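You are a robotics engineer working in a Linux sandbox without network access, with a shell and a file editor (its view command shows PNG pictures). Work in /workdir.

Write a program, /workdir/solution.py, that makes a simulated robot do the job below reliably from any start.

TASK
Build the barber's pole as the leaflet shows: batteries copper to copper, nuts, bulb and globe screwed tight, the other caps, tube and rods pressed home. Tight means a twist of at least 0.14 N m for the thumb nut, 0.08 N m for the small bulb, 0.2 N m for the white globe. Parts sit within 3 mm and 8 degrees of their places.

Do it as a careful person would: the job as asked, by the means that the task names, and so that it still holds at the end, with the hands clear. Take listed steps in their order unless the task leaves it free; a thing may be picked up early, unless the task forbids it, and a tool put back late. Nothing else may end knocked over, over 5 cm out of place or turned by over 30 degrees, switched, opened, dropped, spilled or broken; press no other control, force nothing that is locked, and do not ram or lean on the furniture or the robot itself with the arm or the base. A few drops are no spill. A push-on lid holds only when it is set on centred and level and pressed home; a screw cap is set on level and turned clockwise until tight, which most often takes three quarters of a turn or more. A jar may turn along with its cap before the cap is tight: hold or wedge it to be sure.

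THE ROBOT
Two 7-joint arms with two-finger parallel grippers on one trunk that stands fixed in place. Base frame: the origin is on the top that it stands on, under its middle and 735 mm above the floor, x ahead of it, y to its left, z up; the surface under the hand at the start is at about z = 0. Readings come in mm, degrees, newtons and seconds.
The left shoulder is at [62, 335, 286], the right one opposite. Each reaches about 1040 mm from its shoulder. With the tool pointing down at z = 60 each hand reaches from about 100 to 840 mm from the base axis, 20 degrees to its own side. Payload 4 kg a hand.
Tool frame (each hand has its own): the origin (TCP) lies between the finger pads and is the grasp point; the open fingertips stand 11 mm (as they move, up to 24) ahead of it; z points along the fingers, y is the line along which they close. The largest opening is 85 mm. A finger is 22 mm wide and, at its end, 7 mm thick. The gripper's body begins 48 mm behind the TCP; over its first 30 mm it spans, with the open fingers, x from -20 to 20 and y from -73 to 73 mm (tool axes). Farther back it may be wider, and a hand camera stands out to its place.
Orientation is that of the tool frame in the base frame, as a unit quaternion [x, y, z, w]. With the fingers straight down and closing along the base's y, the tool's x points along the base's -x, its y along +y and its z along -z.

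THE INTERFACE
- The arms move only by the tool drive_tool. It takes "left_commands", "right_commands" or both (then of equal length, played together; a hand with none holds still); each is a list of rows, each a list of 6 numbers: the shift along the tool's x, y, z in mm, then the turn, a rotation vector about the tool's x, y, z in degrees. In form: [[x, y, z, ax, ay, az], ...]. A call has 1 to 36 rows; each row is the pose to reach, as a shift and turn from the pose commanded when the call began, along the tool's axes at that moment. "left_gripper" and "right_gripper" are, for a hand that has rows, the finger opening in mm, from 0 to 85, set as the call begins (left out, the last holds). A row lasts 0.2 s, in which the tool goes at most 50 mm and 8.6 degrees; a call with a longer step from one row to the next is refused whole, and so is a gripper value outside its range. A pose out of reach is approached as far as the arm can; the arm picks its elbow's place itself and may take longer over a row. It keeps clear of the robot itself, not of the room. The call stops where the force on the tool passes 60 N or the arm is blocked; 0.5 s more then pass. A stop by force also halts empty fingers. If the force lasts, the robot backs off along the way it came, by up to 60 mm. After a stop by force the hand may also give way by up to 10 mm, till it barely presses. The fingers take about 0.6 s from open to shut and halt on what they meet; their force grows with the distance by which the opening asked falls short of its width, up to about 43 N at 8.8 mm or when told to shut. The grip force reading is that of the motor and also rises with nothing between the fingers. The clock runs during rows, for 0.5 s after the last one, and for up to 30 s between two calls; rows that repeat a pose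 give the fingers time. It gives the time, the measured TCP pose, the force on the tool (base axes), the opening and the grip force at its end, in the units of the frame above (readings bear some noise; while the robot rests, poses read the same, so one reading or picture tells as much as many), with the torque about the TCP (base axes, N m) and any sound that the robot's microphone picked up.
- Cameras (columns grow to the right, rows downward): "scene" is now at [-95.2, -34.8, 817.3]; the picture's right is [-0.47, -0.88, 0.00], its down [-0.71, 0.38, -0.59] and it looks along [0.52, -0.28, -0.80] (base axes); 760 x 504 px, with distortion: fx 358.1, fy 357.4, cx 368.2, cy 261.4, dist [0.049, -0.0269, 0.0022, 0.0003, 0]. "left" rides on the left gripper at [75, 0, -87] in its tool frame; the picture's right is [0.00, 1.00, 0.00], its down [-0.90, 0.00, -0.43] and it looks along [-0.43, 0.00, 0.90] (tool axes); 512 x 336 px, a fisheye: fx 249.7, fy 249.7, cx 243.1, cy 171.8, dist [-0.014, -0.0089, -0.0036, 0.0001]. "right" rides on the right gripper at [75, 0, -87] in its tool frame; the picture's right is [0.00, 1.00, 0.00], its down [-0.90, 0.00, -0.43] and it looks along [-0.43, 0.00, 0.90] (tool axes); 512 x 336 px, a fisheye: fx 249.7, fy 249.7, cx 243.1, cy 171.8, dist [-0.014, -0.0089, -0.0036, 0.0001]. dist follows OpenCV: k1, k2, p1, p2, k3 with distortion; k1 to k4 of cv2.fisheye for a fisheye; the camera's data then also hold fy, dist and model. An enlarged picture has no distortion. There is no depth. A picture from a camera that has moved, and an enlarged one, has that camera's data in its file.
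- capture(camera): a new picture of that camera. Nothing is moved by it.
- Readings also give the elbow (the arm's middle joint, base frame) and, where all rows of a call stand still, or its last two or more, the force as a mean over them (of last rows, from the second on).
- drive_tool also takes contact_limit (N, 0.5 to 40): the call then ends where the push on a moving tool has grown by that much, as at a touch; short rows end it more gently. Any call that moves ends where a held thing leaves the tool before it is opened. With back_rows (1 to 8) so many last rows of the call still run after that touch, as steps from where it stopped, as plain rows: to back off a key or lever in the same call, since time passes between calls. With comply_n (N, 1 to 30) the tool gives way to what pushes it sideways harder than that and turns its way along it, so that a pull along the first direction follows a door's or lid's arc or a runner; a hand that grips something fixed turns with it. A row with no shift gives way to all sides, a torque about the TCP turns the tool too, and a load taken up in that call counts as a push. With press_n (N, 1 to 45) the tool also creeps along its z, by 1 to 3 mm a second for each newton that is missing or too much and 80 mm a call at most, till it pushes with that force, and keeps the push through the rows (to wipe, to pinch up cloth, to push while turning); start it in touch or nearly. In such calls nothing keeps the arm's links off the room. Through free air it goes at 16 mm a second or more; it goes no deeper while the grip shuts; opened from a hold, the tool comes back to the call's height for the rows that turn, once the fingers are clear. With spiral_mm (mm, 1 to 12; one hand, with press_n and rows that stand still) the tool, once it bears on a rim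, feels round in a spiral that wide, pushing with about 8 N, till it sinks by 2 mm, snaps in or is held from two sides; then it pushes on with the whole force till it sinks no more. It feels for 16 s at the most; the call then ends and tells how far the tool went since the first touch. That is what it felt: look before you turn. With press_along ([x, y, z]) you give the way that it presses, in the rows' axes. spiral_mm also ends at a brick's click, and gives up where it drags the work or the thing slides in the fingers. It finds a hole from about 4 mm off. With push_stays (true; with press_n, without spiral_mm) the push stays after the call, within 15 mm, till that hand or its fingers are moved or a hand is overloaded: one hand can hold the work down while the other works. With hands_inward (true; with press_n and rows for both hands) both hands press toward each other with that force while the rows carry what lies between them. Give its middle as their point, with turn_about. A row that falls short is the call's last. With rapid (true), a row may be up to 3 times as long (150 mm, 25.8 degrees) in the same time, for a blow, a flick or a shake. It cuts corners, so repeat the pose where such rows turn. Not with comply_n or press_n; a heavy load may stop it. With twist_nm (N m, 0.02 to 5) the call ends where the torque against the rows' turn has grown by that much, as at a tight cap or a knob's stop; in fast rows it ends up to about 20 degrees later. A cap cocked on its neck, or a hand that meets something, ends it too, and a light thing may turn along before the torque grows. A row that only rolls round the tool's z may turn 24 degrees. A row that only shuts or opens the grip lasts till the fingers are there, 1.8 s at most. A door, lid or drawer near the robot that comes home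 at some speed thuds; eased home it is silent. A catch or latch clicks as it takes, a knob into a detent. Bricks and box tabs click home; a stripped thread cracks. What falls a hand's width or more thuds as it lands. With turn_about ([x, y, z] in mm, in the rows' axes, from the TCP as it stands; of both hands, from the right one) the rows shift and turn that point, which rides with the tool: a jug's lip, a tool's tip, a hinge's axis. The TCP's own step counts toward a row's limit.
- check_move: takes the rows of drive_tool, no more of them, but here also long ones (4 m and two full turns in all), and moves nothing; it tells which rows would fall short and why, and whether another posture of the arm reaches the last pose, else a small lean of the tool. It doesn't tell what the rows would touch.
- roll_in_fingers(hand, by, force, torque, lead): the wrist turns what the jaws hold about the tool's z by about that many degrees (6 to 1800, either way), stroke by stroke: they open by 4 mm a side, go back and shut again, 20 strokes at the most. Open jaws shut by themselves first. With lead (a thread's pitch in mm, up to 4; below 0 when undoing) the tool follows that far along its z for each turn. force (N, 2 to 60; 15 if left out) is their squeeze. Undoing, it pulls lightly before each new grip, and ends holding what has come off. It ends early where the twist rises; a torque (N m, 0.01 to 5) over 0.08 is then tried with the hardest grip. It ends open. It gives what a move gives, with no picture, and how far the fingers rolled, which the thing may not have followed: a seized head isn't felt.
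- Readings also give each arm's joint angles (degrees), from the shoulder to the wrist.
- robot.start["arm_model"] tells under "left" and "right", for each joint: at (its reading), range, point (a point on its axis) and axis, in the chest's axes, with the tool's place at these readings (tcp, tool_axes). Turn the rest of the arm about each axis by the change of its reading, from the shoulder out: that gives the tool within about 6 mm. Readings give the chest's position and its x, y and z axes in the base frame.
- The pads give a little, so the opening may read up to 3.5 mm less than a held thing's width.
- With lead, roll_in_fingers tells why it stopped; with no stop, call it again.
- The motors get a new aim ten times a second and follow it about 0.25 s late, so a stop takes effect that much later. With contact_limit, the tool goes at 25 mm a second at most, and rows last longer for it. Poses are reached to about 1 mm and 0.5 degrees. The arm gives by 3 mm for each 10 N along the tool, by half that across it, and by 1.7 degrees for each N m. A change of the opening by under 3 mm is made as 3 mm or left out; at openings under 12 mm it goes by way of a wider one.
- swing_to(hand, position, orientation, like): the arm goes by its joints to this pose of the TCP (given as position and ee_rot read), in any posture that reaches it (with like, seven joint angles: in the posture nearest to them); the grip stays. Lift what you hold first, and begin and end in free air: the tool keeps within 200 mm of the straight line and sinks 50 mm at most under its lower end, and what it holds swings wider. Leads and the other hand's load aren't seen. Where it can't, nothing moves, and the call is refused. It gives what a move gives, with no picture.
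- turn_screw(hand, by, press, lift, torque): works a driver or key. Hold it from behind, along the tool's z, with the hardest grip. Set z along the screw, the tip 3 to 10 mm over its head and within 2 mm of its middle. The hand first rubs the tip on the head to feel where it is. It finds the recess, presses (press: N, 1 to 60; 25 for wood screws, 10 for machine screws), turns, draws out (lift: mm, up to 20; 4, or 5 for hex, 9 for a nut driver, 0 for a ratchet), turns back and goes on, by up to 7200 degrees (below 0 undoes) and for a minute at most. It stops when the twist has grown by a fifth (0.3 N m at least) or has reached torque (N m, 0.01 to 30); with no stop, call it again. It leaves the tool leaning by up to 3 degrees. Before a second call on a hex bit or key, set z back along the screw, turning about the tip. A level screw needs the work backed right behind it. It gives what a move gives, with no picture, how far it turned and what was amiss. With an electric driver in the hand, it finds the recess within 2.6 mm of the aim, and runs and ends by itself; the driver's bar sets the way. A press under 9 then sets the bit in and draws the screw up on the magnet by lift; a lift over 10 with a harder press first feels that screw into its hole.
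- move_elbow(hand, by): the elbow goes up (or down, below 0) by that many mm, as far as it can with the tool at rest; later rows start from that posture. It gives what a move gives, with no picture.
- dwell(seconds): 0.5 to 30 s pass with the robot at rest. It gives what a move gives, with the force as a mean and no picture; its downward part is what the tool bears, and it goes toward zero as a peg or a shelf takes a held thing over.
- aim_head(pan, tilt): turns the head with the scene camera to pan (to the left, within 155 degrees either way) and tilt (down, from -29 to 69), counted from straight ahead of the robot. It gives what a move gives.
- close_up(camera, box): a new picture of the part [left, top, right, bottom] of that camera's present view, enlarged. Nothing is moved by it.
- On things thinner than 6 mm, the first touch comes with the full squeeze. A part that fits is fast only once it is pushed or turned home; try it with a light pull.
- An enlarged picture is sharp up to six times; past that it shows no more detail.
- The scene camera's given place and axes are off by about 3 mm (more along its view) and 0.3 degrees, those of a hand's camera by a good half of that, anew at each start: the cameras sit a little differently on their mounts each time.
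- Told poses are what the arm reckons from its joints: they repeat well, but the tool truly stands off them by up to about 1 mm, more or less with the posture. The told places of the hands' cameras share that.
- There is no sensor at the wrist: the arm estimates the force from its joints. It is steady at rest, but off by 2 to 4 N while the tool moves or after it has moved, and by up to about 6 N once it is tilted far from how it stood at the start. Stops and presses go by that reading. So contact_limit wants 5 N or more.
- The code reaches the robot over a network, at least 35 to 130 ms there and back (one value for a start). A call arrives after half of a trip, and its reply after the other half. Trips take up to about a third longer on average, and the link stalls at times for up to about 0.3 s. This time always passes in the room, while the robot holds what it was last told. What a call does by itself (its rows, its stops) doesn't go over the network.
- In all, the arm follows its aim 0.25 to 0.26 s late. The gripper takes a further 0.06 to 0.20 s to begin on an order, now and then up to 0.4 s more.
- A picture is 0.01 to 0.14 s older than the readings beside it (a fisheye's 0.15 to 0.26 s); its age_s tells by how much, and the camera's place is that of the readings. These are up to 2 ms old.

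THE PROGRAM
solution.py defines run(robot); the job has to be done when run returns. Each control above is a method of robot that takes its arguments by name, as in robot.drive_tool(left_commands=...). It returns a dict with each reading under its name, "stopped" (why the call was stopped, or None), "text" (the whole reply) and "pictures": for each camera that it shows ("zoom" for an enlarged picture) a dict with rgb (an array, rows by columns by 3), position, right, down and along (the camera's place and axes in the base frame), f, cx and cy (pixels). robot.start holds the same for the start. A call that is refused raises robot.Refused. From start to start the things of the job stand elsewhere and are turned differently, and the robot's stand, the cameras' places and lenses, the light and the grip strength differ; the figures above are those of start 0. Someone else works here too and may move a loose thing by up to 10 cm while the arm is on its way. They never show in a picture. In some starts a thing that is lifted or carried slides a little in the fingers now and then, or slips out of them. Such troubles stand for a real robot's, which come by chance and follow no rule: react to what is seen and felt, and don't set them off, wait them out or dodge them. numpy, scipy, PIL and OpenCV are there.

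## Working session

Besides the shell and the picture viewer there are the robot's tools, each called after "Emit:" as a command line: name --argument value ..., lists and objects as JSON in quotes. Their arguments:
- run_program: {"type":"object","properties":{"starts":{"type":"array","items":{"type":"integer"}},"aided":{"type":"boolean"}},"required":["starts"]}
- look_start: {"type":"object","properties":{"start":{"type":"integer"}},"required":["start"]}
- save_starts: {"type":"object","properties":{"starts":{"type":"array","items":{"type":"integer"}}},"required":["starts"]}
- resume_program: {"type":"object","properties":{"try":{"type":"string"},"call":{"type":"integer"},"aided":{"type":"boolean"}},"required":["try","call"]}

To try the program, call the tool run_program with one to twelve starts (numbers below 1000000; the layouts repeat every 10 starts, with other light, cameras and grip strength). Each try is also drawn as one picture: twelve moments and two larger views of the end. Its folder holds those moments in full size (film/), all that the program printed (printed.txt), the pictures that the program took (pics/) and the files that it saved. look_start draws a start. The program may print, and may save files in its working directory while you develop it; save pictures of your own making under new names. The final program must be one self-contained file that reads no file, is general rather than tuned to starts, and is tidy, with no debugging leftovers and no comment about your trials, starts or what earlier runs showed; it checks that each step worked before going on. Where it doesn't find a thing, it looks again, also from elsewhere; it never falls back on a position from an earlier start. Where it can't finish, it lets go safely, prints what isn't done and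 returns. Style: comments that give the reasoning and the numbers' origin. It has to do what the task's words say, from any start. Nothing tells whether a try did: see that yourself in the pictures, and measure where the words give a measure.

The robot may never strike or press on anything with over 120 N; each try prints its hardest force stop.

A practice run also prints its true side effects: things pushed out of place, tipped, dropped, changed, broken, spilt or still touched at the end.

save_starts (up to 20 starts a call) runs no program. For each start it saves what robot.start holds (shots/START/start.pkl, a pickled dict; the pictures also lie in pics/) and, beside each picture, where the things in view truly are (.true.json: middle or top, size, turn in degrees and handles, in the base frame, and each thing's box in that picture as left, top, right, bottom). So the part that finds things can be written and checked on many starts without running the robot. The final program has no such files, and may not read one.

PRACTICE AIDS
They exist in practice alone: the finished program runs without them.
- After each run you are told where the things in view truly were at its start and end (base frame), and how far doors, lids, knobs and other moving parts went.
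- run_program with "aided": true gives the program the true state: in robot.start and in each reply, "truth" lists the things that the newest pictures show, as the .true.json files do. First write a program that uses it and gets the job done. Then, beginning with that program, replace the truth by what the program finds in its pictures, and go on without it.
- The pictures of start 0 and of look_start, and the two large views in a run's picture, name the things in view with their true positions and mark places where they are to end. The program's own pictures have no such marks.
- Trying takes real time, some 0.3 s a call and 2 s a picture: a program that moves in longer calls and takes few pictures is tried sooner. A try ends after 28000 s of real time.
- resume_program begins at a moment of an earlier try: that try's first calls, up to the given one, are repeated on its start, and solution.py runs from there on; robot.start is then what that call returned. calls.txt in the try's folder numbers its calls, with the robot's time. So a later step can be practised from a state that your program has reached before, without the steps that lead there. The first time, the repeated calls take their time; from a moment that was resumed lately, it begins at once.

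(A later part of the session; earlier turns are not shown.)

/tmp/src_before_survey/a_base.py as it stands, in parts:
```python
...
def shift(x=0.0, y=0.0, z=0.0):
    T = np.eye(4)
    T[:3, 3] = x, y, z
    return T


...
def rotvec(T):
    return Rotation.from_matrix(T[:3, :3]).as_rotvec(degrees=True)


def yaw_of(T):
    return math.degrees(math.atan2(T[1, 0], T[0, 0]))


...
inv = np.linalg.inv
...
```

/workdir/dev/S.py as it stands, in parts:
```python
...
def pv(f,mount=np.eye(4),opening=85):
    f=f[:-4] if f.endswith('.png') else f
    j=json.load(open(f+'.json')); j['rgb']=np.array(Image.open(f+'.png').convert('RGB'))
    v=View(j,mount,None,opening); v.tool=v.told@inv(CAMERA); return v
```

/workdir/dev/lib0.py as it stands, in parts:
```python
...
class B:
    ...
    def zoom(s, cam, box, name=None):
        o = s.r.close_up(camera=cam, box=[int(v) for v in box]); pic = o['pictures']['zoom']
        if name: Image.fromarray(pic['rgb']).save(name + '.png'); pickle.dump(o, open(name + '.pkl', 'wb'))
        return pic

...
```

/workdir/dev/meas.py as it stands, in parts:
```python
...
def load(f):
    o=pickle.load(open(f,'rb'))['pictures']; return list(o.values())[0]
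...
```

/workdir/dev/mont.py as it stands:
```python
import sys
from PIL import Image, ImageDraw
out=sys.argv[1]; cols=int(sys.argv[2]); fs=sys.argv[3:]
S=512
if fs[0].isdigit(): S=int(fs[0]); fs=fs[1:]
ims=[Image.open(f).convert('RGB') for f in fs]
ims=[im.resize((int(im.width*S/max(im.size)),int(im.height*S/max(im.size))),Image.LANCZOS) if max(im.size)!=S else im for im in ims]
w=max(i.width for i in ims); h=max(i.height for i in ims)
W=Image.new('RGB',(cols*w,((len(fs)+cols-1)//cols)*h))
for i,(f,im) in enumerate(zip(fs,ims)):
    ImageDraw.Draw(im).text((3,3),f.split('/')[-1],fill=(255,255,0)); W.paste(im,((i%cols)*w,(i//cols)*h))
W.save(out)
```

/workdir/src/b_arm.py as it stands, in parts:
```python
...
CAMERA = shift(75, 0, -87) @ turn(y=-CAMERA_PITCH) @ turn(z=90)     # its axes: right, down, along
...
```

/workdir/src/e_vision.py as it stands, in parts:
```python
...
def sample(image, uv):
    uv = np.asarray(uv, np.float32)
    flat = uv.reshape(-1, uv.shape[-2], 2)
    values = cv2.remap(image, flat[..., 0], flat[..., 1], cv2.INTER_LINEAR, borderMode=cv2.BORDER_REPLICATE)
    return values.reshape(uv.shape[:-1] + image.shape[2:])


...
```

View /workdir/runs/029_start52/film.png

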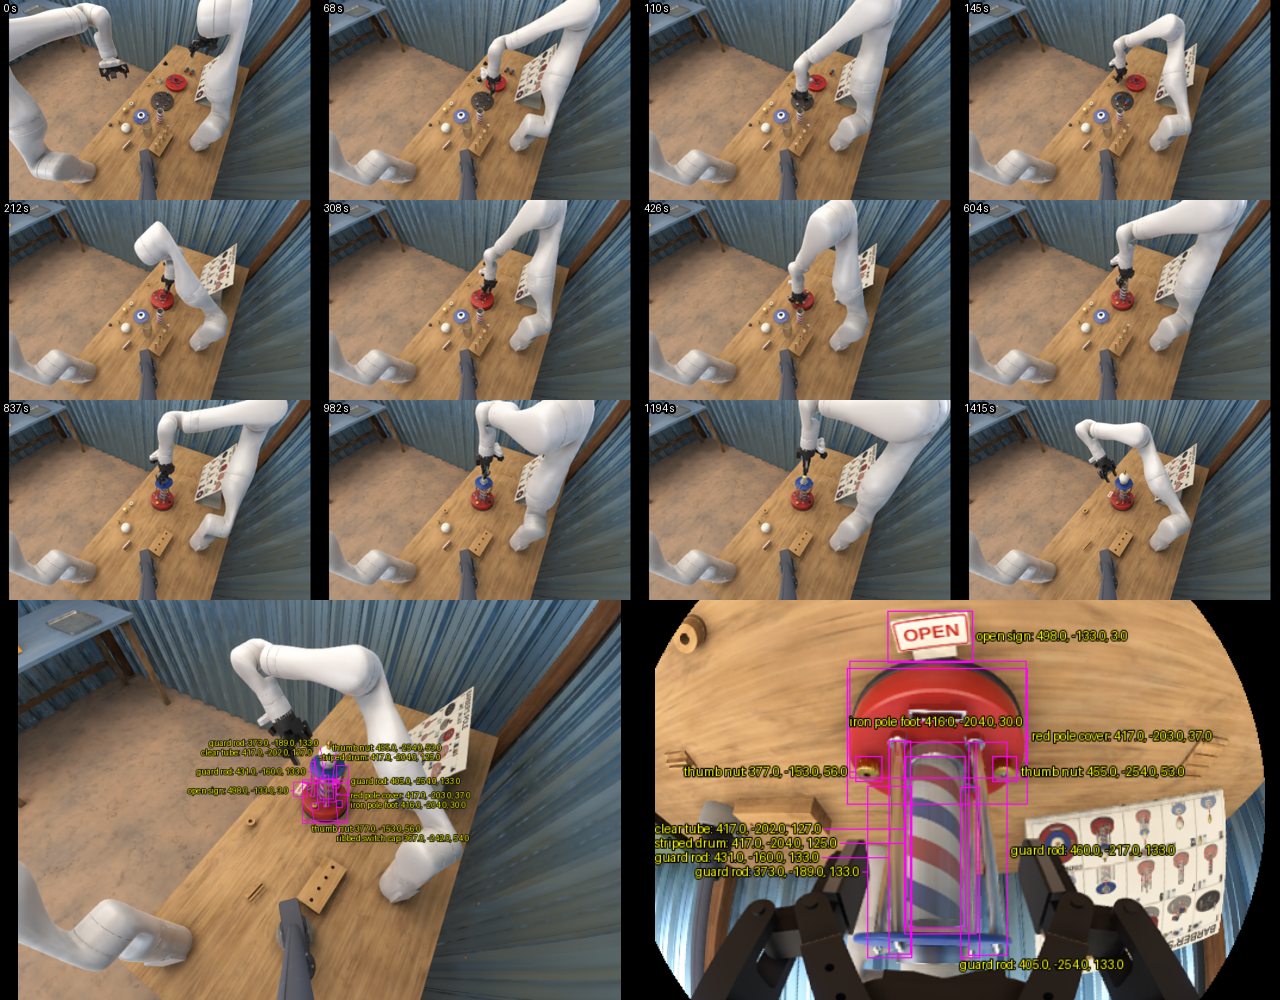

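```bash
cd /workdir; grep -v '^stock' runs/029_start55/log.txt | grep -v travel | grep -v "^ plan" | grep -v "^     \[" | cut -c1-200; echo; grep -v '^stock' runs/029_start58/log.txt | grep -v "^ plan" | cut -c1-200 | sed -n '8,90p'
```

```text
 close look iron foot [(0.61, [481.3, -213.1], 133.6)]
mount [ 0.77 -0.92  1.06] [ 0.26  0.3  -0.39] [ 480.3  -214.42] 134.0
== 0 the battery #30 t72
 sight 0.66 [ 0.7 -0.7] -0.1
 close look battery [(0.51, [798.3, -460.1], 132.0), (0.1, [808.7, -471.6], -47.8)]
 still there 0.70 [-0.1 -0.6 -1.3]
 in hand 0.81 [-0.5 -0.2  1.9] w 26.0
 in hand 0.78 [0.1 2.1 0.2] w 26.0
  touch #46 [0.2 0.7 0.8] F1 T(510 -187 z12 y-46 t1) 
  eased #46 [0. 0. 0.] F1 T(510 -187 z12 y-46 t1) 
 inspect 0.75 [-0.2  1.1 -3.2] T(511 -186 z11 y-46 t4)
== 1 the battery #49 t103
 sight 0.64 [-1.4  0.3] 0.0
 close look battery [(0.55, [760.9, -494.2], 132.2), (0.11, [771.2, -505.7], -47.7)]
 still there 0.70 [-1.5 -1.5 -0.8]
 in hand 0.81 [-1.1 -0.2  1.6] w 26.0
 in hand 0.80 [-0.9  0.1  1.6] w 26.0
  touch #64 [ 0.1 -0.2  0. ] F2 T(449 -244 z11 y134 t3) 
  eased #64 [0. 0. 0.] F2 T(449 -244 z11 y134 t3) 
 inspect 0.71 [ 0.4  0.2 -0.9] T(449 -244 z11 y134 t4)
== 2 the motor #67 t133
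 sight 0.60 [0.7 0.5] 0.0
 close look motor [(0.75, [644.4, -172.7], 170.7), (0.15, [655.7, -174.5], 171.1)]
 still there 0.72 [ 1.2 -0.2 -2.6]
 in hand 0.73 [0.2 1.8 1.7] w 32.3
 in hand 0.75 [0.4 0.8 1.4] w 32.3
  touch #81 [0.3 0.7 6.9] F1 T(480 -213 z19 y133 t0) 
  spiral #82 [-0.3 -1.6 -0.3] F0 T(480 -215 z12 y133 t0) went: [-0.5, -2.0, -7.2] | stopped in row 3 : it sank and bears again, or is held from two 
  eased #82 [0. 0. 0.] F0 T(480 -215 z12 y133 t0) went: [-0.5, -2.0, -7.2] | stopped in row 3 : it sank and bears again, or is held from two 
 inspect 0.70 [ 0.3 -0.3 -0.6] T(480 -215 z12 y133 t0)
== 3 the red cover #85 t167
 sight 0.74 [ 0.  -0.6] 0.0
 marks 0.81 [ 0. -0.] -0.0
 close look red cover [(0.54, [607.1, -405.2], 126.7)]
 still there 0.09 [-0.8 -0.6  1.3]
TROUBLE the fingers did not get hold of the red cover [ 607. -405.    0.] T(558 -387 z0 y123 t0)
== 3 the red cover #95 t183
 sight 0.70 [-0.2  0.4] -0.0
 marks 0.76 [ 0.1 -0. ] -0.0
 close look red cover [(0.07, [609.9, -411.8], 124.5)]
 close look red cover [(0.6, [559.6, -385.7], 124.5)]
 still there 0.67 [-0.  -0.  -0.5]
 in hand 0.67 [-0.1 -0.4  0.6] w 51.9
 in hand 0.68 [ 0.2 -0.7  0.9] w 51.9
  touch #113 [ 0.3 -0.7  0.3] F-2 T(481 -216 z14 y133 t0) 
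  eased #113 [0. 0. 0.] F-2 T(481 -216 z14 y133 t0) 
 inspect 0.59 [-0.2 -0.2 -1.7] T(481 -216 z14 y133 t0)
== 4 the thumb nut #116 t213
 sight 0.57 [ 0.6 -1.6] -0.2
 marks 0.77 [-1.   0.9] 0.0
 close look thumb nut [(0.6, [682.0, -254.1], 0.0), (0.1, [676.6, -259.5], 0.0)]
 still there 0.57 [-0.7 -0.6 -0.4]
 in hand 0.65 [-1.9 -0.5  2.7] w 21.1
 in hand 0.69 [-1.3 -0.1  1.8] w 21.1
  touch #130 [-0.1 -0.2  6.2] F-0 T(524 -262 z52 y152 t0) 
  eased #130 [0. 0. 0.] F-0 T(524 -262 z52 y152 t0) 
 rolls -140 140
  turn Mz 0.00 #134 [ 0.  -0.3 -1.1] F-1 T(524 -262 z51 y-107 t0) 
  turn Mz 0.25 #136 [-0.9 -1.  -0.4] F2 T(524 -262 z51 y-17 t0) 
  turn Mz 0.03 #138 [-0.6 -0.5 -2.8] F0 T(524 -262 z50 y74 t0) 
  turn Mz 0.05 #140 [-0.5 -0.4 -2.8] F0 T(524 -262 z49 y172 t0) 
  turn Mz 0.11 #142 [-0.5 -0.8 -3.8] F-1 T(524 -262 z48 y-87 t0) 
  turn Mz 0.07 #144 [-0.9 -1.  -4.5] F-2 T(524 -262 z48 y27 t0) 
  turn Mz -0.01 #146 [-0.8 -1.  -5.3] F-1 T(524 -262 z47 y118 t0) 
  turn Mz 0.02 #148 [-0.2 -0.3 -5.9] F-0 T(524 -262 z46 y-151 t0) 
  roll #151 [-0.4 -0.1 -5.3] F-0 T(524 -262 z46 y128 t0) fingers rolled: 72.0 | strokes: 3 | stopped: the twist at the wrist rose to the torque asked for
  roll #152 [-0.4 -0.1 -5.3] F0 T(524 -262 z46 y126 t0) fingers rolled: 2.0 | strokes: 2 | stopped: the twist at the wrist rose to the torque asked for
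 inspect 0.53 [-0.  -0.  -1.5] T(524 -262 z46 y126 t0)
== 5 the thumb nut #154 t338
 sight 0.49 [0.7 0.9] -0.1
 marks 0.75 [-1.   0.1] 0.0
 close look thumb nut [(0.58, [723.4, -213.1], 0.0)]
 still there 0.57 [-1.5 -0.9 -0. ]
 in hand 0.63 [-0.4 -0.5  1.5] w 22.0
 in hand 0.59 [-0.2 -0.5  2.3] w 22.0
  touch #168 [-0.6  0.3  6.3] F0 T(436 -169 z52 y138 t0) 
  eased #168 [0. 0. 0.] F0 T(436 -169 z52 y138 t0) 
 rolls -140 140
  turn Mz -0.03 #172 [-0.4 -1.1 -0.8] F-2 T(436 -169 z51 y-122 t0) 
  turn Mz 0.00 #174 [-0.2 -1.  -1.4] F-2 T(436 -169 z51 y-20 t0) 
  turn Mz 0.00 #176 [-0.3 -1.4 -1.9] F-1 T(436 -169 z50 y87 t0) 
  turn Mz -0.04 #178 [-0.4 -1.4 -2.9] F-2 T(436 -169 z49 y178 t0) 
  turn Mz 0.09 #180 [-0.2 -0.6 -3.8] F0 T(436 -169 z48 y-86 t0) 
  turn Mz 0.02 #182 [-0.4 -0.3 -4.6] F-1 T(435 -169 z48 y14 t0) 
  turn Mz 0.06 #184 [-0.3  0.2 -4.6] F-1 T(435 -169 z47 y116 t0) 
  turn Mz 0.11 #186 [ 0.1  0.4 -5.9] F-0 T(435 -169 z46 y-138 t0) 
  roll #189 [-0.9 -0.1 -6. ] F0 T(435 -169 z46 y120 t0) fingers rolled: 108.0 | strokes: 3 | stopped: the twist at the wrist rose to the torque asked for
  roll #190 [-0.5 -0.  -6.2] F-1 T(435 -169 z46 y117 t0) fingers rolled: 2.0 | strokes: 2 | stopped: the twist at the wrist rose to the torque asked for
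 inspect 0.49 [-0.1  0.5 -0.5] T(435 -169 z46 y117 t0)
== 6 the switch cap #192 t466
 sight 0.71 [-0.1  1.1] 0.1
 marks 1.00 [-0.1 -0.1] 0.0
 close look switch cap [(0.58, [270.2, 125.9], 0.0), (0.2, [266.6, 124.2], 0.0)]
 still there 0.55 [ 1.6 -0.9 -0.5]
 in hand 0.63 [-3.1  1.2  4.5] w 19.6
 in hand 0.63 [-4.  -0.3  4.8] w 19.6
  touch #206 [-0.1  0.   1.2] F1 T(434 -259 z47 y103 t0) 
  press16 #207 [-0.1 -0.4  0. ] F16 T(434 -259 z46 y103 t0) heard: snap
  eased #208 [0. 0. 0.] F8 T(434 -259 z46 y103 t0) 
 inspect 0.58 [-0.   0.1  0.1] T(434 -259 z46 y103 t0)
== 7 the drive disc #211 t492
 sight 0.58 [-0.5 -0.6] -0.1
 marks 0.87 [-1.1  0.5] 0.0
 close look drive disc [(0.82, [730.5, -325.1], 0.0), (0.12, [725.2, -334.0], 0.0)]
 still there 0.65 [-0.2 -1.3 -0.9]
 in hand 0.58 [-0.4 -0.1  1. ] w 16.0
 in hand 0.60 [-0.7  0.2  0.9] w 16.0
  touch #225 [-0.1 -0.6  1.1] F0 T(479 -215 z52 y-172 t0) 
  press16 #226 [ 0.9 -0.2  0.9] F16 T(480 -214 z52 y-172 t0) 
  press24 #227 [ 1.2 -0.2 -0.2] F24 T(480 -214 z51 y-172 t0) heard: snap
  eased #228 [-0.2 -0.   0.1] F10 T(480 -215 z51 y-172 t0) 
 inspect 0.61 [ 0.  -0.5 -0.7] T(480 -215 z51 y-172 t0)
== 8 the striped drum #231 t518
 sight 0.60 [-0.5 -0.5] 0.1
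 marks 0.58 [-0.1  0.2] 0.0
 close look striped drum [(0.88, [305.1, -330.1], 0.0)]
 still there 0.72 [ 0.4  0.3 -0.4]
 in hand 0.57 [ 0.1 -0.2  0.4] w 41.6
 in hand 0.55 [ 0.6 -0.4  0.2] w 41.6
  touch #245 [ 0.4 -0.3  4.5] F-1 T(480 -215 z60 y139 t0) 
  spiral #246 [ 1.2 -2.5 -4.9] F8 T(479 -217 z55 y137 t1) went: [-0.7, -3.7, -4.7]
  eased #247 [-1.2 -0.4 -0.2] F4 T(478 -218 z55 y137 t1) 
 inspect 0.67 [-0.4 -0.4 -2.4] T(479 -216 z55 y137 t0)
== 9 the clear tube #250 t562
 sight 0.19 [-2.7  2.7] 0.7
 find work [(0.54, [480.1, -214.7], 133.8), (0.09, [446.9, -169.7], -61.3)]
 sight 0.44 [1.2 0.1] -0.0
 marks 0.16 [-0.1 -0.1] 0.0
 sight 0.60 [-0.2  0.3] -0.1
 marks 0.49 [0.1 0. ] 0.0
 close look clear tube [(0.47, [265.3, -242.9], 0.0)]
 still there 0.53 [ 0.2 -0.4 -2. ]
 in hand 0.57 [0.6 0.5 1. ] w 58.8
 in hand 0.59 [0.5 0.1 0.7] w 58.8
  touch #270 [ 0.7 -0.3  1.2] F1 T(481 -215 z47 y133 t0) 
  press16 #271 [ 2.1 -0.3  1.1] F14 T(482 -215 z47 y133 t1) 
  press24 #272 [ 1.4 -0.8 -2.6] F20 T(481 -215 z46 y133 t0) heard: snap
  eased #273 [-0.1 -0.1  0. ] F10 T(481 -215 z46 y133 t0) 
SHORT []
TROUBLE the arm fell short of its goal [ 481. -214.   46.] T(481 -215 z46 y133 t0)
== 9 the clear tube #277 t607
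TROUBLE the hand cannot get at the clear tube [ 481. -214.    0.] T(481 -215 z46 y133 t0)
== 9 the clear tube #279 t610
TROUBLE the hand cannot get at the clear tube [ 481. -214.    0.] T(481 -215 z46 y133 t0)
== 9 the clear tube #281 t612
TROUBLE the hand cannot get at the clear tube [ 481. -214.    0.] T(481 -215 z46 y133 t0)
GAVE UP the clear tube could not be put in its place

  travel 436 [436, 436] 436
  travel 436 [436, 188] 188
 close look iron foot [(0.57, [448.3, -194.5], 134.8)]
  travel 187 [187, 187] 245
  travel 245 [245, 125] 125
  travel 124 [124, 124] 125
  travel 124 [124, 124] 245
mount [-0.01  2.26 -0.36] [-0.03  0.01  0.06] [ 447.96 -192.65] 134.67
== 0 the battery #30 t73
  travel 245 [245, 133] 133
 sight 0.69 [-0.   0.1] 0.1
  travel 132 [132, 132] 134
 close look battery [(0.63, [663.2, -477.5], 113.3), (0.11, [669.4, -491.9], -66.7)]
  travel 134 [134, 74] 74
 still there 0.68 [-0.  -0.  -0.3]
 in hand 0.80 [-1.   0.5  1.4] w 25.7
  travel 50 [79, 79, 94, 94, 109, 109, 94, 94, 79, 79] 73
 in hand 0.83 [-1.4 -1.6  1. ] w 25.7
  touch #45 [ 0.2  0.2 -0.1] F-0 T(479 -163 z11 y-45 t6) 
  eased #45 [0. 0. 0.] F-0 T(479 -163 z11 y-45 t6) 
 inspect 0.65 [-0.3 -0.3  0.8] T(478 -163 z10 y-45 t11)
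== 1 the battery #48 t107
  travel 82 [112, 112] 133
 sight 0.67 [0.  0.1] -0.0
  travel 133 [133, 133] 134
 close look battery [(0.49, [711.0, -456.6], 113.3), (0.1, [717.4, -470.9], -65.8)]
  travel 134 [134, 74] 74
 still there 0.69 [-0.2 -0.1 -0.1]
 in hand 0.72 [-0.4 -1.3  0.9] w 25.7
  travel 50 [79, 79, 94, 94, 109, 109, 79, 79] 73
 in hand 0.75 [-0.  -0.8  0.8] w 25.7
  touch #62 [ 0.2 -0.1 -0. ] F-0 T(418 -221 z11 y134 t4) 
  eased #62 [0. 0. 0.] F-0 T(418 -221 z11 y134 t4) 
 inspect 0.73 [-0.  -0.  -1.7] T(418 -221 z11 y134 t4)
== 2 the motor #65 t132
  travel 82 [82, 82] 122
 sight 0.65 [0.2 0.1] 0.0
  travel 121 [121, 121] 126
 close look motor [(0.73, [581.9, -150.9], 145.6), (0.17, [572.6, -144.4], 144.8)]
  travel 126 [126, 89] 89
 still there 0.73 [-0.3  0.2 -1.9]
 in hand 0.76 [-0.3 -0.1  1.7] w 32.4
  travel 52 [86, 86, 101, 101, 86, 86] 70
 in hand 0.75 [-0.3  0.1  1. ] w 32.4
  touch #79 [-0.3 -0.1 -0.2] F-1 T(448 -192 z12 y135 t0) 
  eased #79 [0. 0. 0.] F-1 T(448 -192 z12 y135 t0) 
 inspect 0.73 [-0.2  0.2 -1.4] T(448 -192 z12 y135 t0)
== 3 the red cover #82 t157
  travel 105 [105, 105] 133
 sight 0.71 [0.8 0.2] -0.0
 marks 0.80 [ 0.1 -0.1] -0.0
  travel 133 [133, 133] 205
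 close look red cover [(0.58, [545.8, -364.7], 135.5)]
  travel 205 [205, 85] 85
 still there 0.68 [ 0.1  0.1 -0.7]
 in hand 0.68 [0.3 0.7 0.6] w 52.1
  travel 70 [105, 105, 135, 135] 129
 in hand 0.67 [0.3 0.6 1. ] w 52.1
  touch #96 [ 0.2 -0.6  0.5] F-2 T(449 -193 z14 y134 t0) 
  eased #96 [0. 0. 0.] F-2 T(449 -193 z14 y134 t0) 
 inspect 0.56 [ 0.3  0.3 -1.2] T(450 -193 z14 y134 t0)
== 4 the thumb nut #99 t183
  travel 104 [104, 104] 162
 sight 0.66 [ 0.4 -1.4] -0.4
 marks 0.82 [-1.2  0.8] 0.0
  travel 161 [161, 112] 112
 close look thumb nut [(0.62, [629.6, -250.4], 0.0), (0.2, [622.3, -262.2], 0.0)]
  travel 112 [112, 68] 56
 still there 0.61 [-0.5 -0.4  0.2]
 in hand 0.65 [-1.9  0.6  3.2] w 20.5
  travel 42 [77, 77, 92, 92, 107, 107] 100
TROUBLE the thumb nut slipped out of the fingers [ 580. -246.   51.] T(635 -256 z-3 y84 t90)
== 4 the thumb nut #112 t199
  travel 118 [118, 118] 162
 sight 0.66 [-0.2  0.6] 0.0
 marks 0.83 [-1.1  0.9] 0.0
  travel 162 [162, 112] 112
 close look thumb nut []
  travel 112 [112, 112] 267
  travel 267 [267, 267] 429
  travel 429 [429, 429] 429
  travel 428 [428, 428] 429
  travel 429 [429, 429] 429
```

```bash
cd /workdir/runs/029_start52; ls -la --time-style=full-iso solution.py log.txt film.png pics/00[0-9]*png | cut -c30-; grep -c close_up calls.txt; python - <<'E'
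import glob,re
calls=[l.split() for l in open('calls.txt') if 'close_up' in l]
pics=sorted(glob.glob('pics/*zoom.png'))
print(len(calls),len(pics))
print(' '.join('%s:%s'%(c[0],p[5:8]) for c,p in zip(calls,pics) if int(c[0])>250))
E
head -3 calls.txt
```

```text
217 1970-01-01 00:00:00.000000000 +0000 film.png
517 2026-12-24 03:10:34.547616032 +0000 log.txt
852 1970-01-01 00:00:00.000000000 +0000 pics/000_left.png
941 1970-01-01 00:00:00.000000000 +0000 pics/000_right.png
596 1970-01-01 00:00:00.000000000 +0000 pics/000_scene.png
651 1970-01-01 00:00:00.000000000 +0000 pics/007_zoom.png
271 1970-01-01 00:00:00.000000000 +0000 pics/009_zoom.png
964 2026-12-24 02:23:19.667201397 +0000 solution.py
164
164 164
252:291 254:293 256:295 258:297 260:299 262:301 265:304 268:307 277:317 279:319 281:321 283:323 286:326 289:330 290:331 297:338 299:340 301:342 303:344 306:347 310:352 311:353 313:355 315:357 319:361 320:362 322:364 326:368 327:369 329:371 333:375 334:376 341:384 344:387 345:388 354:397 356:399 358:401 360:403 363:406 366:410 367:411 374:418 376:420 378:422 380:424 383:427 386:430 387:431 391:436 392:437 399:444 401:446 403:448 405:450 408:453 411:456 416:461 424:470 426:472 432:479 440:487 442:489 449:496 451:498 453:501 455:503 458:506 461:509 469:517 471:519 473:521 475:523 478:526 481:529 501:553 503:555 505:557 507:559 510:562 513:565 529:582 531:584 533:586 535:588 538:591 541:594 547:600 555:609 557:611 565:619 567:621 569:623 571:625 574:628 577:631 582:636 588:642
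1 5.5 s drive_tool
2 6.7 s drive_tool
3 14.9 s swing_to
```

```bash
cd /workdir/runs/029_start52/pics; python /workdir/dev/mont.py /tmp/m.png 6 330 326_zoom.png 330_zoom.png 331_zoom.png 344_zoom.png 347_zoom.png 352_zoom.png 353_zoom.png 355_zoom.png 357_zoom.png 361_zoom.png 362_zoom.png 368_zoom.png 594_zoom.png 600_zoom.png 611_zoom.png 621_zoom.png 631_zoom.png 636_zoom.png
```

```text
(no output)
```

View /tmp/m.png

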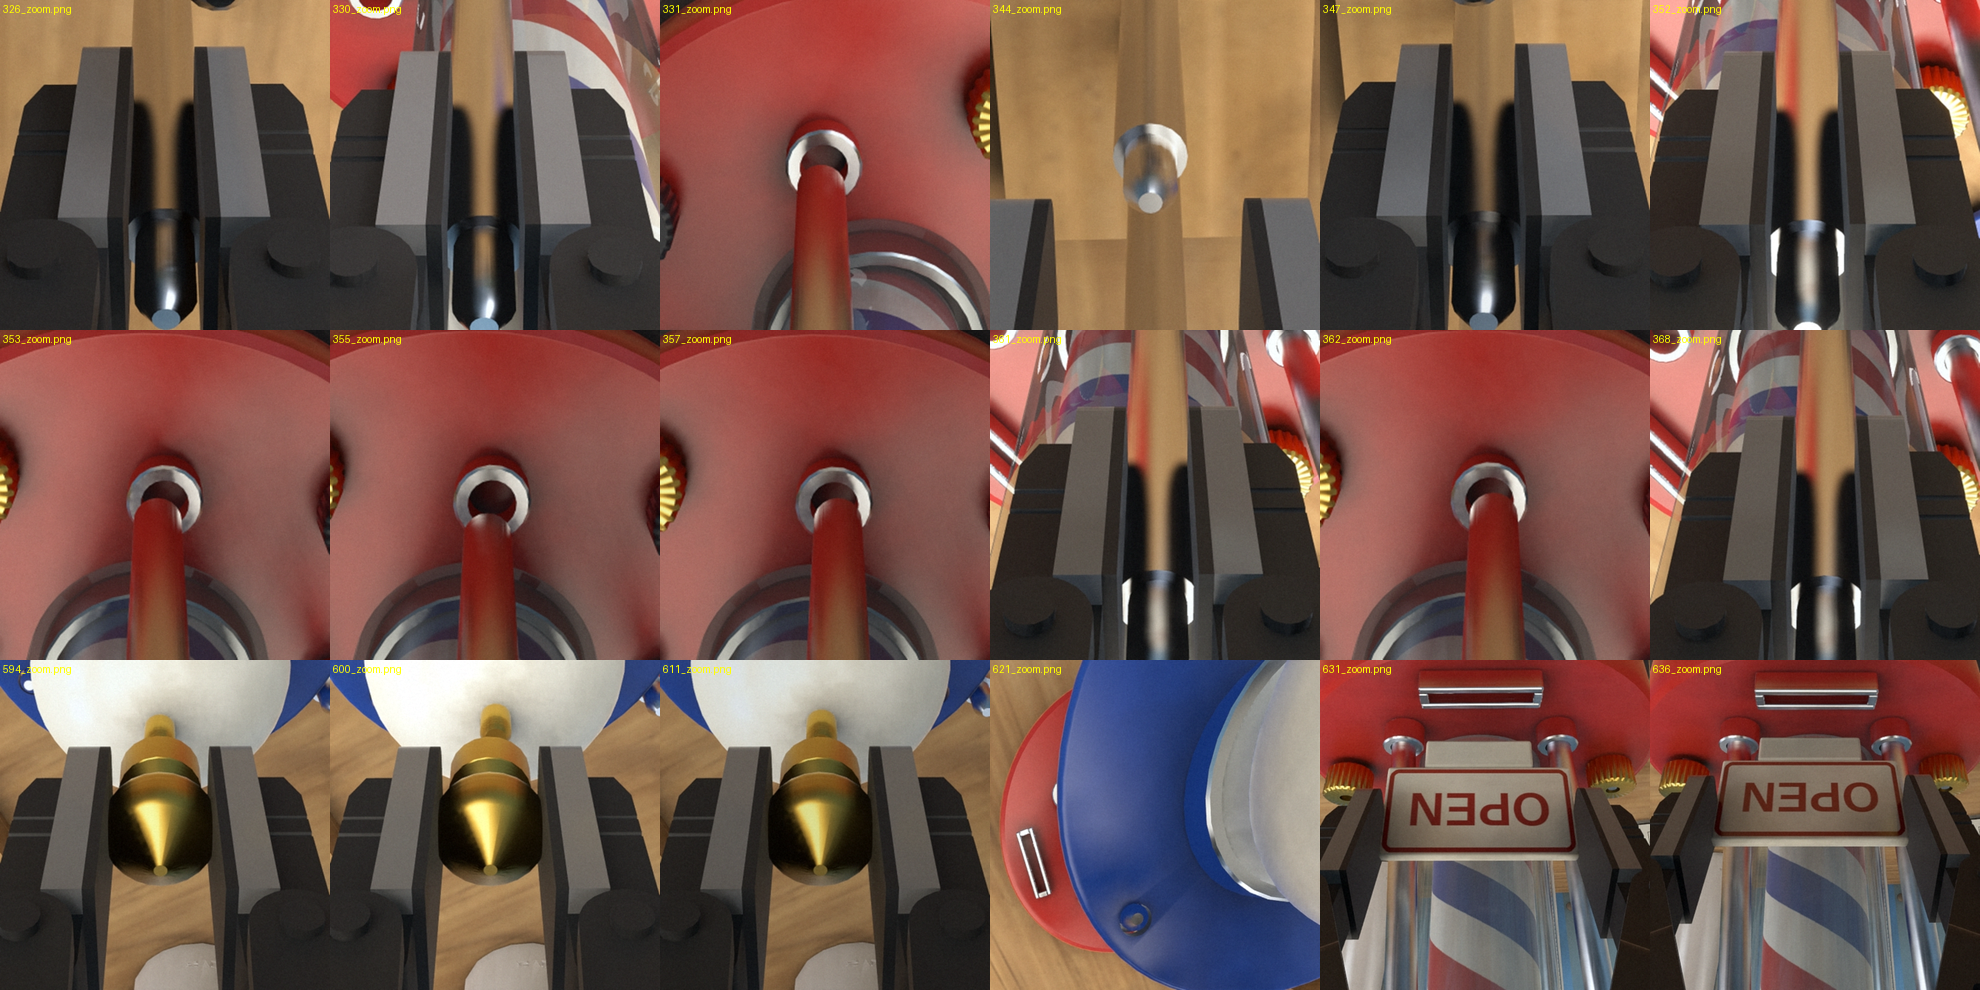

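```bash
cd /workdir/runs; ls; for d in 02[0-7]*; do f=$d/log.txt; [ -f $f ] || f=$d/printed.txt; echo "## $d"; grep -E "^==|in hand|slip|left the tool|TROUBLE|touch" $f | cut -c1-130 | awk '/^==/{h=$0;next} /in hand/{s=s" |"$3" "$4" "$5" "$6" "$7; next} {print h, s, "::", $0; s=""}' | cut -c1-210 | head -24; done 2>/dev/null | head -120
```

```text
002_start0
003_start0
004_start0
005_start0
006_start7
007_start10
007_start11
007_start12
007_start13
007_start14
007_start15
007_start16
007_start17
007_start18
007_start19
008_start0
009_start0
010_start0
011_start0
012_start0
013_start0
014_start0
015_start0
016_start0
017_start0
018_start0
019_start0
020_start0
021_start0
022_start0
023_start10
023_start20
024_start10
024_start20
024_start30
025_start40
026_start21
026_start23
026_start27
027_start31
027_start38
028_start41
028_start48
029_start52
029_start55
029_start58
## 020_start0
## 021_start0
## 022_start0
  |0.57 [-0. -0.25 0.63] 19.2 |0.51 [ 0. -0.61 -0.92] ::   touch #15 [0.1 0.1 0.1] F [-1. -2.  3.] w 19.2 [(0, 46.0)] []
  |0.52 [-0. -0.62 -4.26] 16.1 |0.54 [ 0. -0.26 -2.83] ::   touch #33 [ 0.2 -0.  11.4] F [0. 0. 0.] w 16.1 [(0, 60.0)] []
  ::   spiral #34 [-1.2  0.6  3.6] F [1. 1. 3.] w 16.1 [(1, 52.0)] ['the right tool went since the first touch: [-1.9, 1.1, -7.9]', 'st
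  |0.60 [-0. -0.84 0.64] 42.3 |0.58 [-0. -0.82 0.86] 42.3 ::   touch #52 [ 0.6 -0.7  9.3] F [ 0. -1.  0.] w 42.3 [(2, 59.0)] []
  ::   spiral #53 [ 2.2 -1.6  4.3] F [1. 0. 4.] w 42.3 [(1, 55.0)] ['the right tool went since the first touch: [1.8, -1.6, -0.9]']
  |0.48 [-0. -0.32 1.69] 58.8 |0.46 [ 0. -0.94 1.89] ::   touch #71 [ 0.4 -0.1 14.2] F [ 1. -0.  2.] w 58.8 [(0, 60.0)] []
  ::   spiral #72 [-0.5 -3.3  1.8] F [-1. -2.  1.] w 58.8 [(2, 47.0)] ['the right tool went since the first touch: [-2.0, -4.0, -12.3]'
  |0.51 [-0. 1.12 1.35] 9.4 |0.60 [ 0. -0.16 2.46] ::   touch #89 [-1.1  0.9  9.5] F [ 1. -2.  2.] w 9.4 [(1, 56.0)] []
  ::   spiral #90 [2.2 1.9 8.8] F [ 0. -1.  9.] w 9.4 [(2, 56.0)] ['the right tool went since the first touch: [1.7, 1.9, -0.8]', 'hear
## 023_start10
## 023_start20
## 024_start10
== 0 the battery #12 t24  |0.63 [0.8 0.1] 0.79 [-1.1 |0.52 [-0.3 -1.9] 0.84 [-2.8 ::   touch #27 [ 0.2 -0.5 19.8] F1 T(476 -217 z29 y-44 t4) 
== 1 the battery #31 t56  |0.70 [0.9 0.3] 0.82 [-0.9 |0.78 [0.6 0.7] 0.83 [-0.5 ::   touch #45 [0.5 0.3 0.1] F2 T(417 -275 z10 y137 t8) 
== 2 the motor #48 t83  |0.69 [0.8 0.3] 0.77 [-1.5 |0.65 [ 0.7 -0.7] 0.76 ::   touch #61 [ 0.6 -0.3  7.3] F0 T(446 -246 z19 y137 t0) 
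== 3 the red cover #65 t109  |0.67 [0.4 0.7] 0.71 [0.3 |0.70 [0.5 0.3] 0.70 [0. ::   touch #78 [ 0.5 -0.2  0.4] F-2 T(445 -245 z13 y137 t0) 
== 4 the thumb nut #81 t134  |0.66 [0.6 0.8] 0.77 [-0.7 |0.60 [ 0.2 -0.1] 0.73 ::   touch #94 [0.7 0.  6. ] F1 T(492 -289 z52 y116 t0) 
== 5 the thumb nut #149 t272  |0.62 [0.8 0.9] 0.72 [-1.3 |0.59 [1.2 0.3] 0.74 [-1.7 ::   touch #162 [-0.1 -0.4 12.2] F-1 T(400 -201 z58 y114 t0) 
== 6 the switch cap #218 t413  |0.58 [-0.9 -0.5] 0.68 [-3.1 |0.49 [ 0. -0.3] 0.63 ::   touch #231 [-0.5 -0.   1.1] F1 T(401 -293 z47 y74 t1) 
== 7 the drive disc #235 t438  |0.59 [ 0.9 -0.5] 0.66 |0.61 [ 0.3 -1.1] 0.62 ::   touch #248 [0.8 0.2 8.7] F1 T(445 -245 z59 y152 t1) 
== 8 the striped drum #253 t478  |0.51 [0.5 0.8] 0.54 [0.2 |0.47 [0.9 1.5] 0.54 [1.2 ::   touch #267 [-0.5 -0.5  4.2] F0 T(446 -246 z59 y161 t1) 
== 9 the clear tube #271 t518  |0.50 [0.8 1. ] 0.56 |0.48 [0.7 1.3] 0.52 [0.6 ::   touch #284 [0.2 0.3 0.9] F4 T(445 -246 z47 y106 t0) 
== 10 the guard rod #289 t551  |0.67 [-0.6 0. ] 0.68 |0.66 [-0.9 0.5] 0.67 [ ::   touch #303 [0.3 0.3 1.2] F6 T(399 -247 z47 y142 t0) 
== 11 the guard rod #307 t578  |0.64 [0. 0.4] 0.64 [-0.5 :: LOST the guard rod slipped out of the fingers [ 356. -208.  229.] T(362 -233 z-1 y6 t31)
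== 11 the guard rod #320 t602  :: TROUBLE the guard rod is not where it was
## 024_start20
== 0 the battery #12 t23  |0.80 [-0.7 0.5] 0.84 [-0.4 |0.64 [0.9 2.8] 0.85 [1.4 ::   touch #27 [ 1.3 -1.2 -1.9] F2 T(474 -213 z11 y-43 t3) 
== 1 the battery #30 t54  |0.78 [-0.7 0.3] 0.83 [-0.5 |0.73 [-0.6 0.1] 0.83 [-0.7 ::   touch #44 [-0.1 -0.8 -0.5] F2 T(417 -275 z11 y137 t3) 
== 2 the motor #47 t81  |0.75 [-0.9 1.6] 0.78 [ |0.73 [-0.5 1.8] 0.79 [ ::   touch #60 [ 0.9 -0.3  6.8] F1 T(447 -243 z19 y137 t0) 
== 3 the red cover #64 t113  |0.63 [-0.6 1. ] 0.70 |0.70 [-0.5 0.6] 0.70 [-0. ::   touch #77 [-0.5  0.5  0.2] F-1 T(446 -244 z13 y137 t0) 
== 4 the thumb nut #80 t138  |0.68 [-0.3 0.8] 0.77 [-0.5 |0.67 [-0.3 1.3] 0.71 [-0.3 ::   touch #93 [-0.2 -0.5  6.1] F-1 T(492 -289 z52 y116 t0) 
== 5 the thumb nut #114 t218  |0.67 [0.2 1.2] 0.77 [0.2 |0.64 [-0.7 2.1] 0.72 [ ::   touch #127 [ 0.3 -0.1 12.7] F1 T(400 -201 z59 y127 t0) 
== 6 the switch cap #169 t356  |0.58 [-0.6 -0.1] 0.69 [-3.1 |0.56 [-0.7 -1. ] 0.70 ::   touch #182 [-0.4  0.5  8. ] F3 T(400 -290 z54 y83 t0) 
== 7 the drive disc #186 t382  |0.63 [0.3 1.1] 0.64 [-2.9 |0.63 [-0.7 1.2] 0.64 [ ::   touch #199 [-0.3  0.   7.9] F-1 T(445 -245 z59 y152 t1) 
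== 8 the striped drum #204 t423  |0.55 [-0.7 1.4] 0.62 [ |0.52 [-1. 1.4] 0.63 [ ::   touch #218 [0.1 0.2 0.2] F2 T(445 -245 z55 y166 t0) 
== 9 the clear tube #221 t445  |0.45 [-0.8 1.9] 0.52 [ |0.46 [0.1 1.2] 0.53 [ ::   touch #234 [0.1 0.7 1.1] F0 T(446 -245 z47 y110 t0) 
== 10 the guard rod #239 t478  |0.52 [0.1 0.8] 0.49 [ |0.31 [1.2 0.9] 0.46 [-0.2 ::   touch #255 [-0.1  0.4  0.4] F0 T(398 -248 z47 y44 t1) 
== 11 the guard rod #259 t506  |0.72 [-0.4 1.3] 0.72 [-0.2 :: LOST the guard rod slipped out of the fingers [ 354. -201.  230.] T(365 -204 z-2 y79 t53)
== 11 the guard rod #273 t530  :: TROUBLE the guard rod is not where it was
## 024_start30
== 0 the battery #12 t23  |0.58 [-1.4 -0.3] 0.81 [-1.1 |0.69 [-0.1 0.2] 0.85 [-0.8 ::   touch #27 [ 0.1 -0.4  0.6] F1 T(475 -214 z11 y-44 t4) 
== 1 the battery #30 t53  |0.57 [-1.5 0. ] 0.84 |0.60 [-2.1 -0.2] 0.84 [-1.2 ::   touch #44 [-0.7 -0.9  0.4] F3 T(417 -275 z11 y137 t3) 
== 2 the motor #47 t79  |0.66 [-1.5 0.4] 0.74 [-1.4 :: LOST the motor slipped out of the fingers [ 613. -223.   52.] T(653 -218 z0 y118 t0)
== 2 the motor #59 t95  :: TROUBLE the motor is not where it was
## 025_start40
== 15 the lamp holder #14 t28  |0.76 [-0.9 0.9] 0.78 [-0.6 :: LOST the lamp holder slipped out of the fingers [387. -67.  48.] 
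== 15 the lamp holder #26 t42  :: TROUBLE the hand cannot get at the lamp holder
== the bulb  |0.64 [-0.1 -0.3] 0.70 [-1.1 |0.66 [-0.8 -0.3] 0.69 [-1.5 ::   touch #41 [-0.2  0.  -6. ] F1  
== the bulb  ::   turn Mz 0.01 #53 [ 2.6  0.7 -8.8] F-0  stopped in row 6 : the held thing left the tool; the commanded p
== the white globe  :: TROUBLE the blue top plate is not where it was
== 18 the brass finial #76 t145  |0.70 [-0.1 -0.1] 0.69 [-3.2 |0.70 [-0.1 0.4] 0.73 [-3. ::   touch #89 [0.2 0.2 1.3] F4  
== 19 the sign #96 t172  |0.74 [-0.3 0.4] 0.90 [-0.8 |0.72 [-0.1 0.5] 0.88 [-0.9 ::   touch #110 [ 0.1 -0.   9. ] F-1 T(611 -365 z42 y144 t0) 
## 026_start21
## 026_start23
## 026_start27
## 027_start31
== 15 the lamp holder #32 t82  |0.77 [-0.6 0.6 1.8] w |0.74 [-1.3 0.4 2.3] w ::   touch #46 [ 0.4  0.1 12.7] F-2  
== 15 the lamp holder #32 t82  |0.74 [-1.1 -0.8 0.7] w ::   touch #51 [-0.3  0.4  9.5] F-1  
== 15 the lamp holder #32 t82  :: TROUBLE the lamp holder does not go into its place [335. -96.  45.] 
== 15 the lamp holder #54 t141  :: TROUBLE the place of the lamp holder does not show [ 259. -100.  278.] 
== 15 the lamp holder #67 t169  :: TROUBLE the place of the lamp holder does not show [ 259. -101.  279.] 
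== 15 the lamp holder #80 t196  :: TROUBLE the place of the lamp holder does not show [ 259. -100.  278.] 
== 15 the lamp holder #80 t196  :: TROUBLE the lamp holder could not be put in its place
## 027_start38
== 15 the lamp holder #32 t82  |0.84 [-0.6 1.8 1.7] w |0.81 [-1.1 1.7 1.6] w ::   touch #46 [-0.4 -0.4 19.5] F-1  
== 15 the lamp holder #32 t82  |0.78 [-0.7 -0.2 1.2] w ::   touch #51 [0.7 0.  6.7] F2  
== 15 the lamp holder #32 t82  :: TROUBLE the lamp holder does not go into its place [333. -24.  44.] 
== 15 the lamp holder #54 t128  :: TROUBLE the place of the lamp holder does not show [271.  20. 278.] 
== 15 the lamp holder #67 t154  :: TROUBLE the place of the lamp holder does not show [271.  19. 278.] 
== 15 the lamp holder #80 t180  :: TROUBLE the place of the lamp holder does not show [270.  18. 278.] 
== 15 the lamp holder #80 t180  :: TROUBLE the lamp holder could not be put in its place
```

```bash
cd /workdir/dev; cat /workdir/runs/029_start52/pics/330_zoom.json; echo; cat > t20.py <<'E'
from S import *
d='/workdir/runs/029_start52/pics/'
for a,b in ((330,331),(352,353),(361,362),(410,411),(430,431)):
    A,B=pv(d+'%03d_zoom.png'%a).told,pv(d+'%03d_zoom.png'%b).told
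    D=inv(A)@B; print(a,b,D[:3,3].round(2),rotvec(D).round(3))
import glob
for s in (52,55,58):
  d='/workdir/runs/029_start%d/'%s
  calls=[l.split() for l in open(d+'calls.txt') if 'close_up' in l]
  pics=sorted(glob.glob(d+'pics/*zoom.png'))
  print(s,' '.join('%s:%s'%(c[0],p[-12:-9]) for c,p in zip(calls,pics) if 30<int(c[0])<90))
E
python t20.py; sed -n 28,52p /workdir/runs/029_start52/calls.txt
```

```text
{"position": [300.4, -169.3, 314.8], "right": [0.3769, 0.9263, 0.0049], "down": [0.8358, -0.3424, 0.4292], "along": [0.3992, -0.1576, -0.9032], "f": 1523.1, "cx": 239.9, "cy": -56.5, "age_s": 0.154}
330 331 [ 0.05 -0.16  0.03] [ 0.007 -0.009 -0.011]
352 353 [-0.   -0.13  0.05] [-0.007  0.006  0.016]
361 362 [-0.  0.  0.] [-0.    -0.004 -0.004]
410 411 [ 0.1   0.02 -0.1 ] [-0.002 -0.015  0.   ]
430 431 [-0.02 -0.09 -0.04] [-0.006 -0.006 -0.011]
52 32:039 35:043 37:045 40:049 44:054 50:061 53:065 55:067 57:070 60:073 63:077 68:082 70:085 72:087 74:089 77:093 80:096 86:103 88:105
55 32:039 35:043 37:045 40:049 44:054 49:060 52:064 54:066 56:069 59:072 62:076 67:081 69:084 71:086 73:088 76:092 79:095 85:103 87:105 89:108
58 32:040 34:042 36:045 39:048 43:053 48:059 50:061 52:064 54:066 57:070 60:074 65:080 67:082 69:084 71:087 74:090 77:094 82:099 84:102 86:104 88:106
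28 69.7 s close_up
29 71.9 s drive_tool
30 71.9 s close_up
31 74.5 s drive_tool
32 74.6 s close_up
33 79.7 s drive_tool
34 81.1 s drive_tool
35 81.2 s close_up
36 84.1 s drive_tool
37 84.2 s close_up
38 86.4 s drive_tool
39 87.3 s drive_tool
40 87.4 s close_up
41 88.5 s drive_tool
42 96.1 s drive_tool
43 97.7 s drive_tool
44 97.8 s close_up
45 98.6 s drive_tool
46 102.0 s drive_tool
47 102.7 s drive_tool
48 104.1 s drive_tool
49 105.1 s drive_tool
50 105.1 s close_up
51 110.5 s drive_tool
52 112.2 s drive_tool
```

```bash
cd /workdir/dev; cat > t21.py <<'E'
from S import *
ims=[]
for s,a,b in ((52,49,54),(55,49,54),(58,48,53),(52,70,77),(52,89,93)):
  d='/workdir/runs/029_start%d/pics/'%s
  for n in (a,b):
    try: v=pv(d+'%03d_zoom.png'%n,opening=26)
    except: continue
    # rectify to a common virtual camera
    u,w=np.meshgrid(np.linspace(-.35,.35,350),np.linspace(-.05,.55,300))
    uv=np.dstack([v.centre[0]+v.focal*u,v.centre[1]+v.focal*w]); 
    im=sample(v.rgb,uv).copy(); im[:,175]=(0,255,0); ims.append(im)
    print(s,n,v.centre,v.focal,v.size,json.load(open(d+'%03d_zoom.json'%n))['along'])
Image.fromarray(np.vstack([np.hstack(ims[0::2]),np.hstack(ims[1::2])])).save('/tmp/m.png')
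E
python t21.py
```

```text
52 49 [256. 108.] 675.8 [512 512] [-0.2912, 0.3178, -0.9023]
52 54 [256.2 109.6] 687.0 [512 512] [0.2688, -0.3373, -0.9022]
55 49 [256.2 126.9] 693.1 [512 512] [-0.1063, 0.124, -0.9865]
55 54 [256.2 128.4] 705.3 [512 512] [0.1129, -0.1238, -0.9859]
58 48 [254.5 108.5] 670.1 [512 512] [-0.1697, 0.3948, -0.903]
58 53 [254.5 110.2] 681.7 [512 512] [0.3009, -0.3093, -0.9021]
52 70 [258.3 214.8] 906.0 [512 512] [-0.2868, 0.3204, -0.9029]
52 77 [256.2 111.1] 687.0 [512 512] [-0.262, 0.3423, -0.9023]
52 89 [256.5 249.4] 1326.4 [512 512] [-0.3275, -0.2858, -0.9006]
52 93 [256.3  64.6] 940.0 [512 512] [-0.3268, -0.2851, -0.9011]
```

View /tmp/m.png

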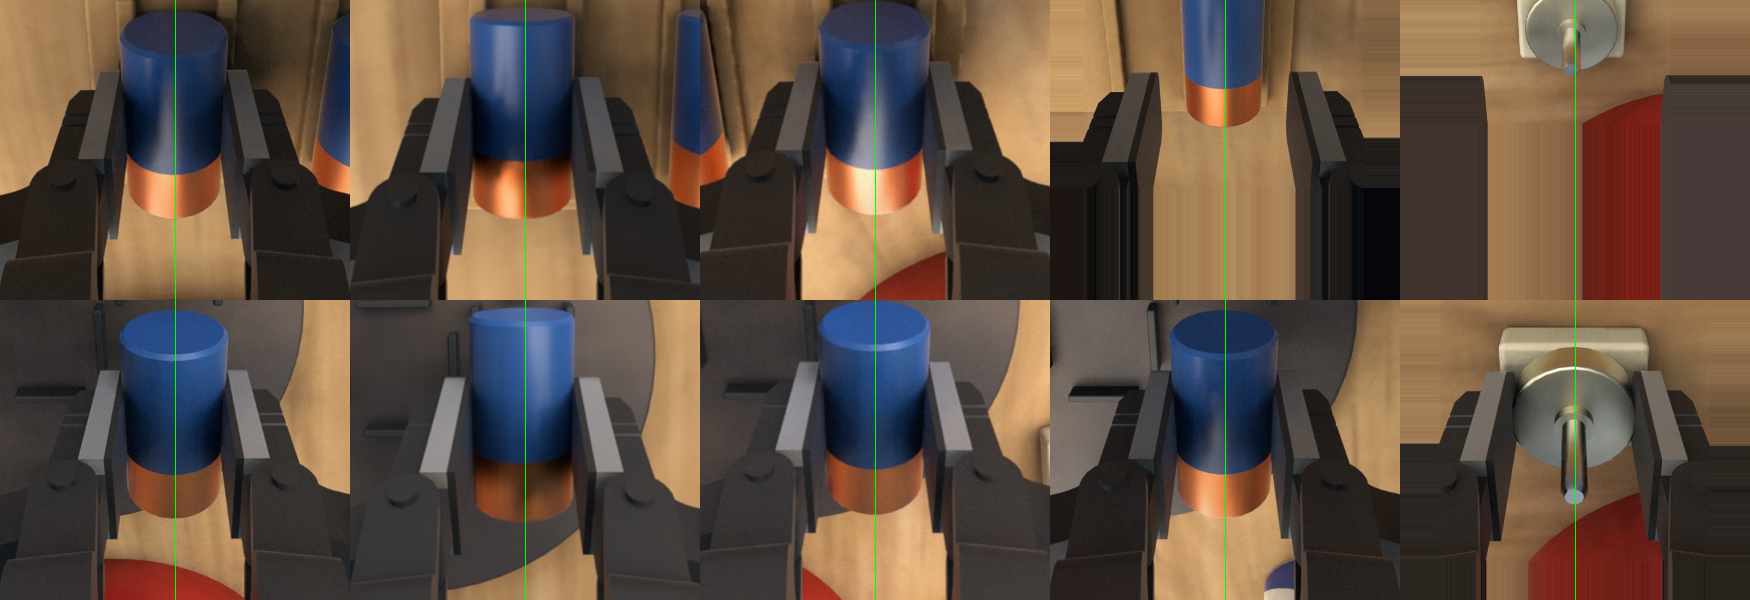

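```bash
cd /workdir/dev; cat > t22.py <<'E'
from S import *
import glob,collections
for d in sorted(glob.glob('/workdir/runs/0*')):
    rows=[]
    for f in sorted(glob.glob(d+'/*.pkl')):
        try: r=pickle.load(open(f,'rb'))
        except Exception as e: continue
        if not isinstance(r,dict) or 'right_position' not in r or not r.get('pictures'): continue
        p=r['pictures'].get('zoom') or r['pictures'].get('right')
        if p is None: continue
        T=shift(*r['right_position']); T[:3,:3]=Rotation.from_quat(r['right_ee_rot']).as_matrix()
        C=shift(*p['position']); C[:3,:3]=Rotation.from_matrix(np.c_[p['right'],p['down'],p['along']]).as_matrix()
        N=T@CAMERA
        if np.linalg.norm((C-N)[:3,3])>10: continue
        rows.append((yaw_of(T),(inv(T)@C-CAMERA)[:3,3],(C-N)[:3,3],rotvec(inv(N)@C)))
    if len(rows)>5 and np.ptp([r[0] for r in rows])>60:
        print(d,len(rows))
        for r in rows[::max(1,len(rows)//7)]: print('   yaw %5.0f'%r[0],'tool',r[1].round(2),'base',r[2].round(2),'rot',r[3].round(2))
E
python t22.py | head -70
```

```text
(no output)
```

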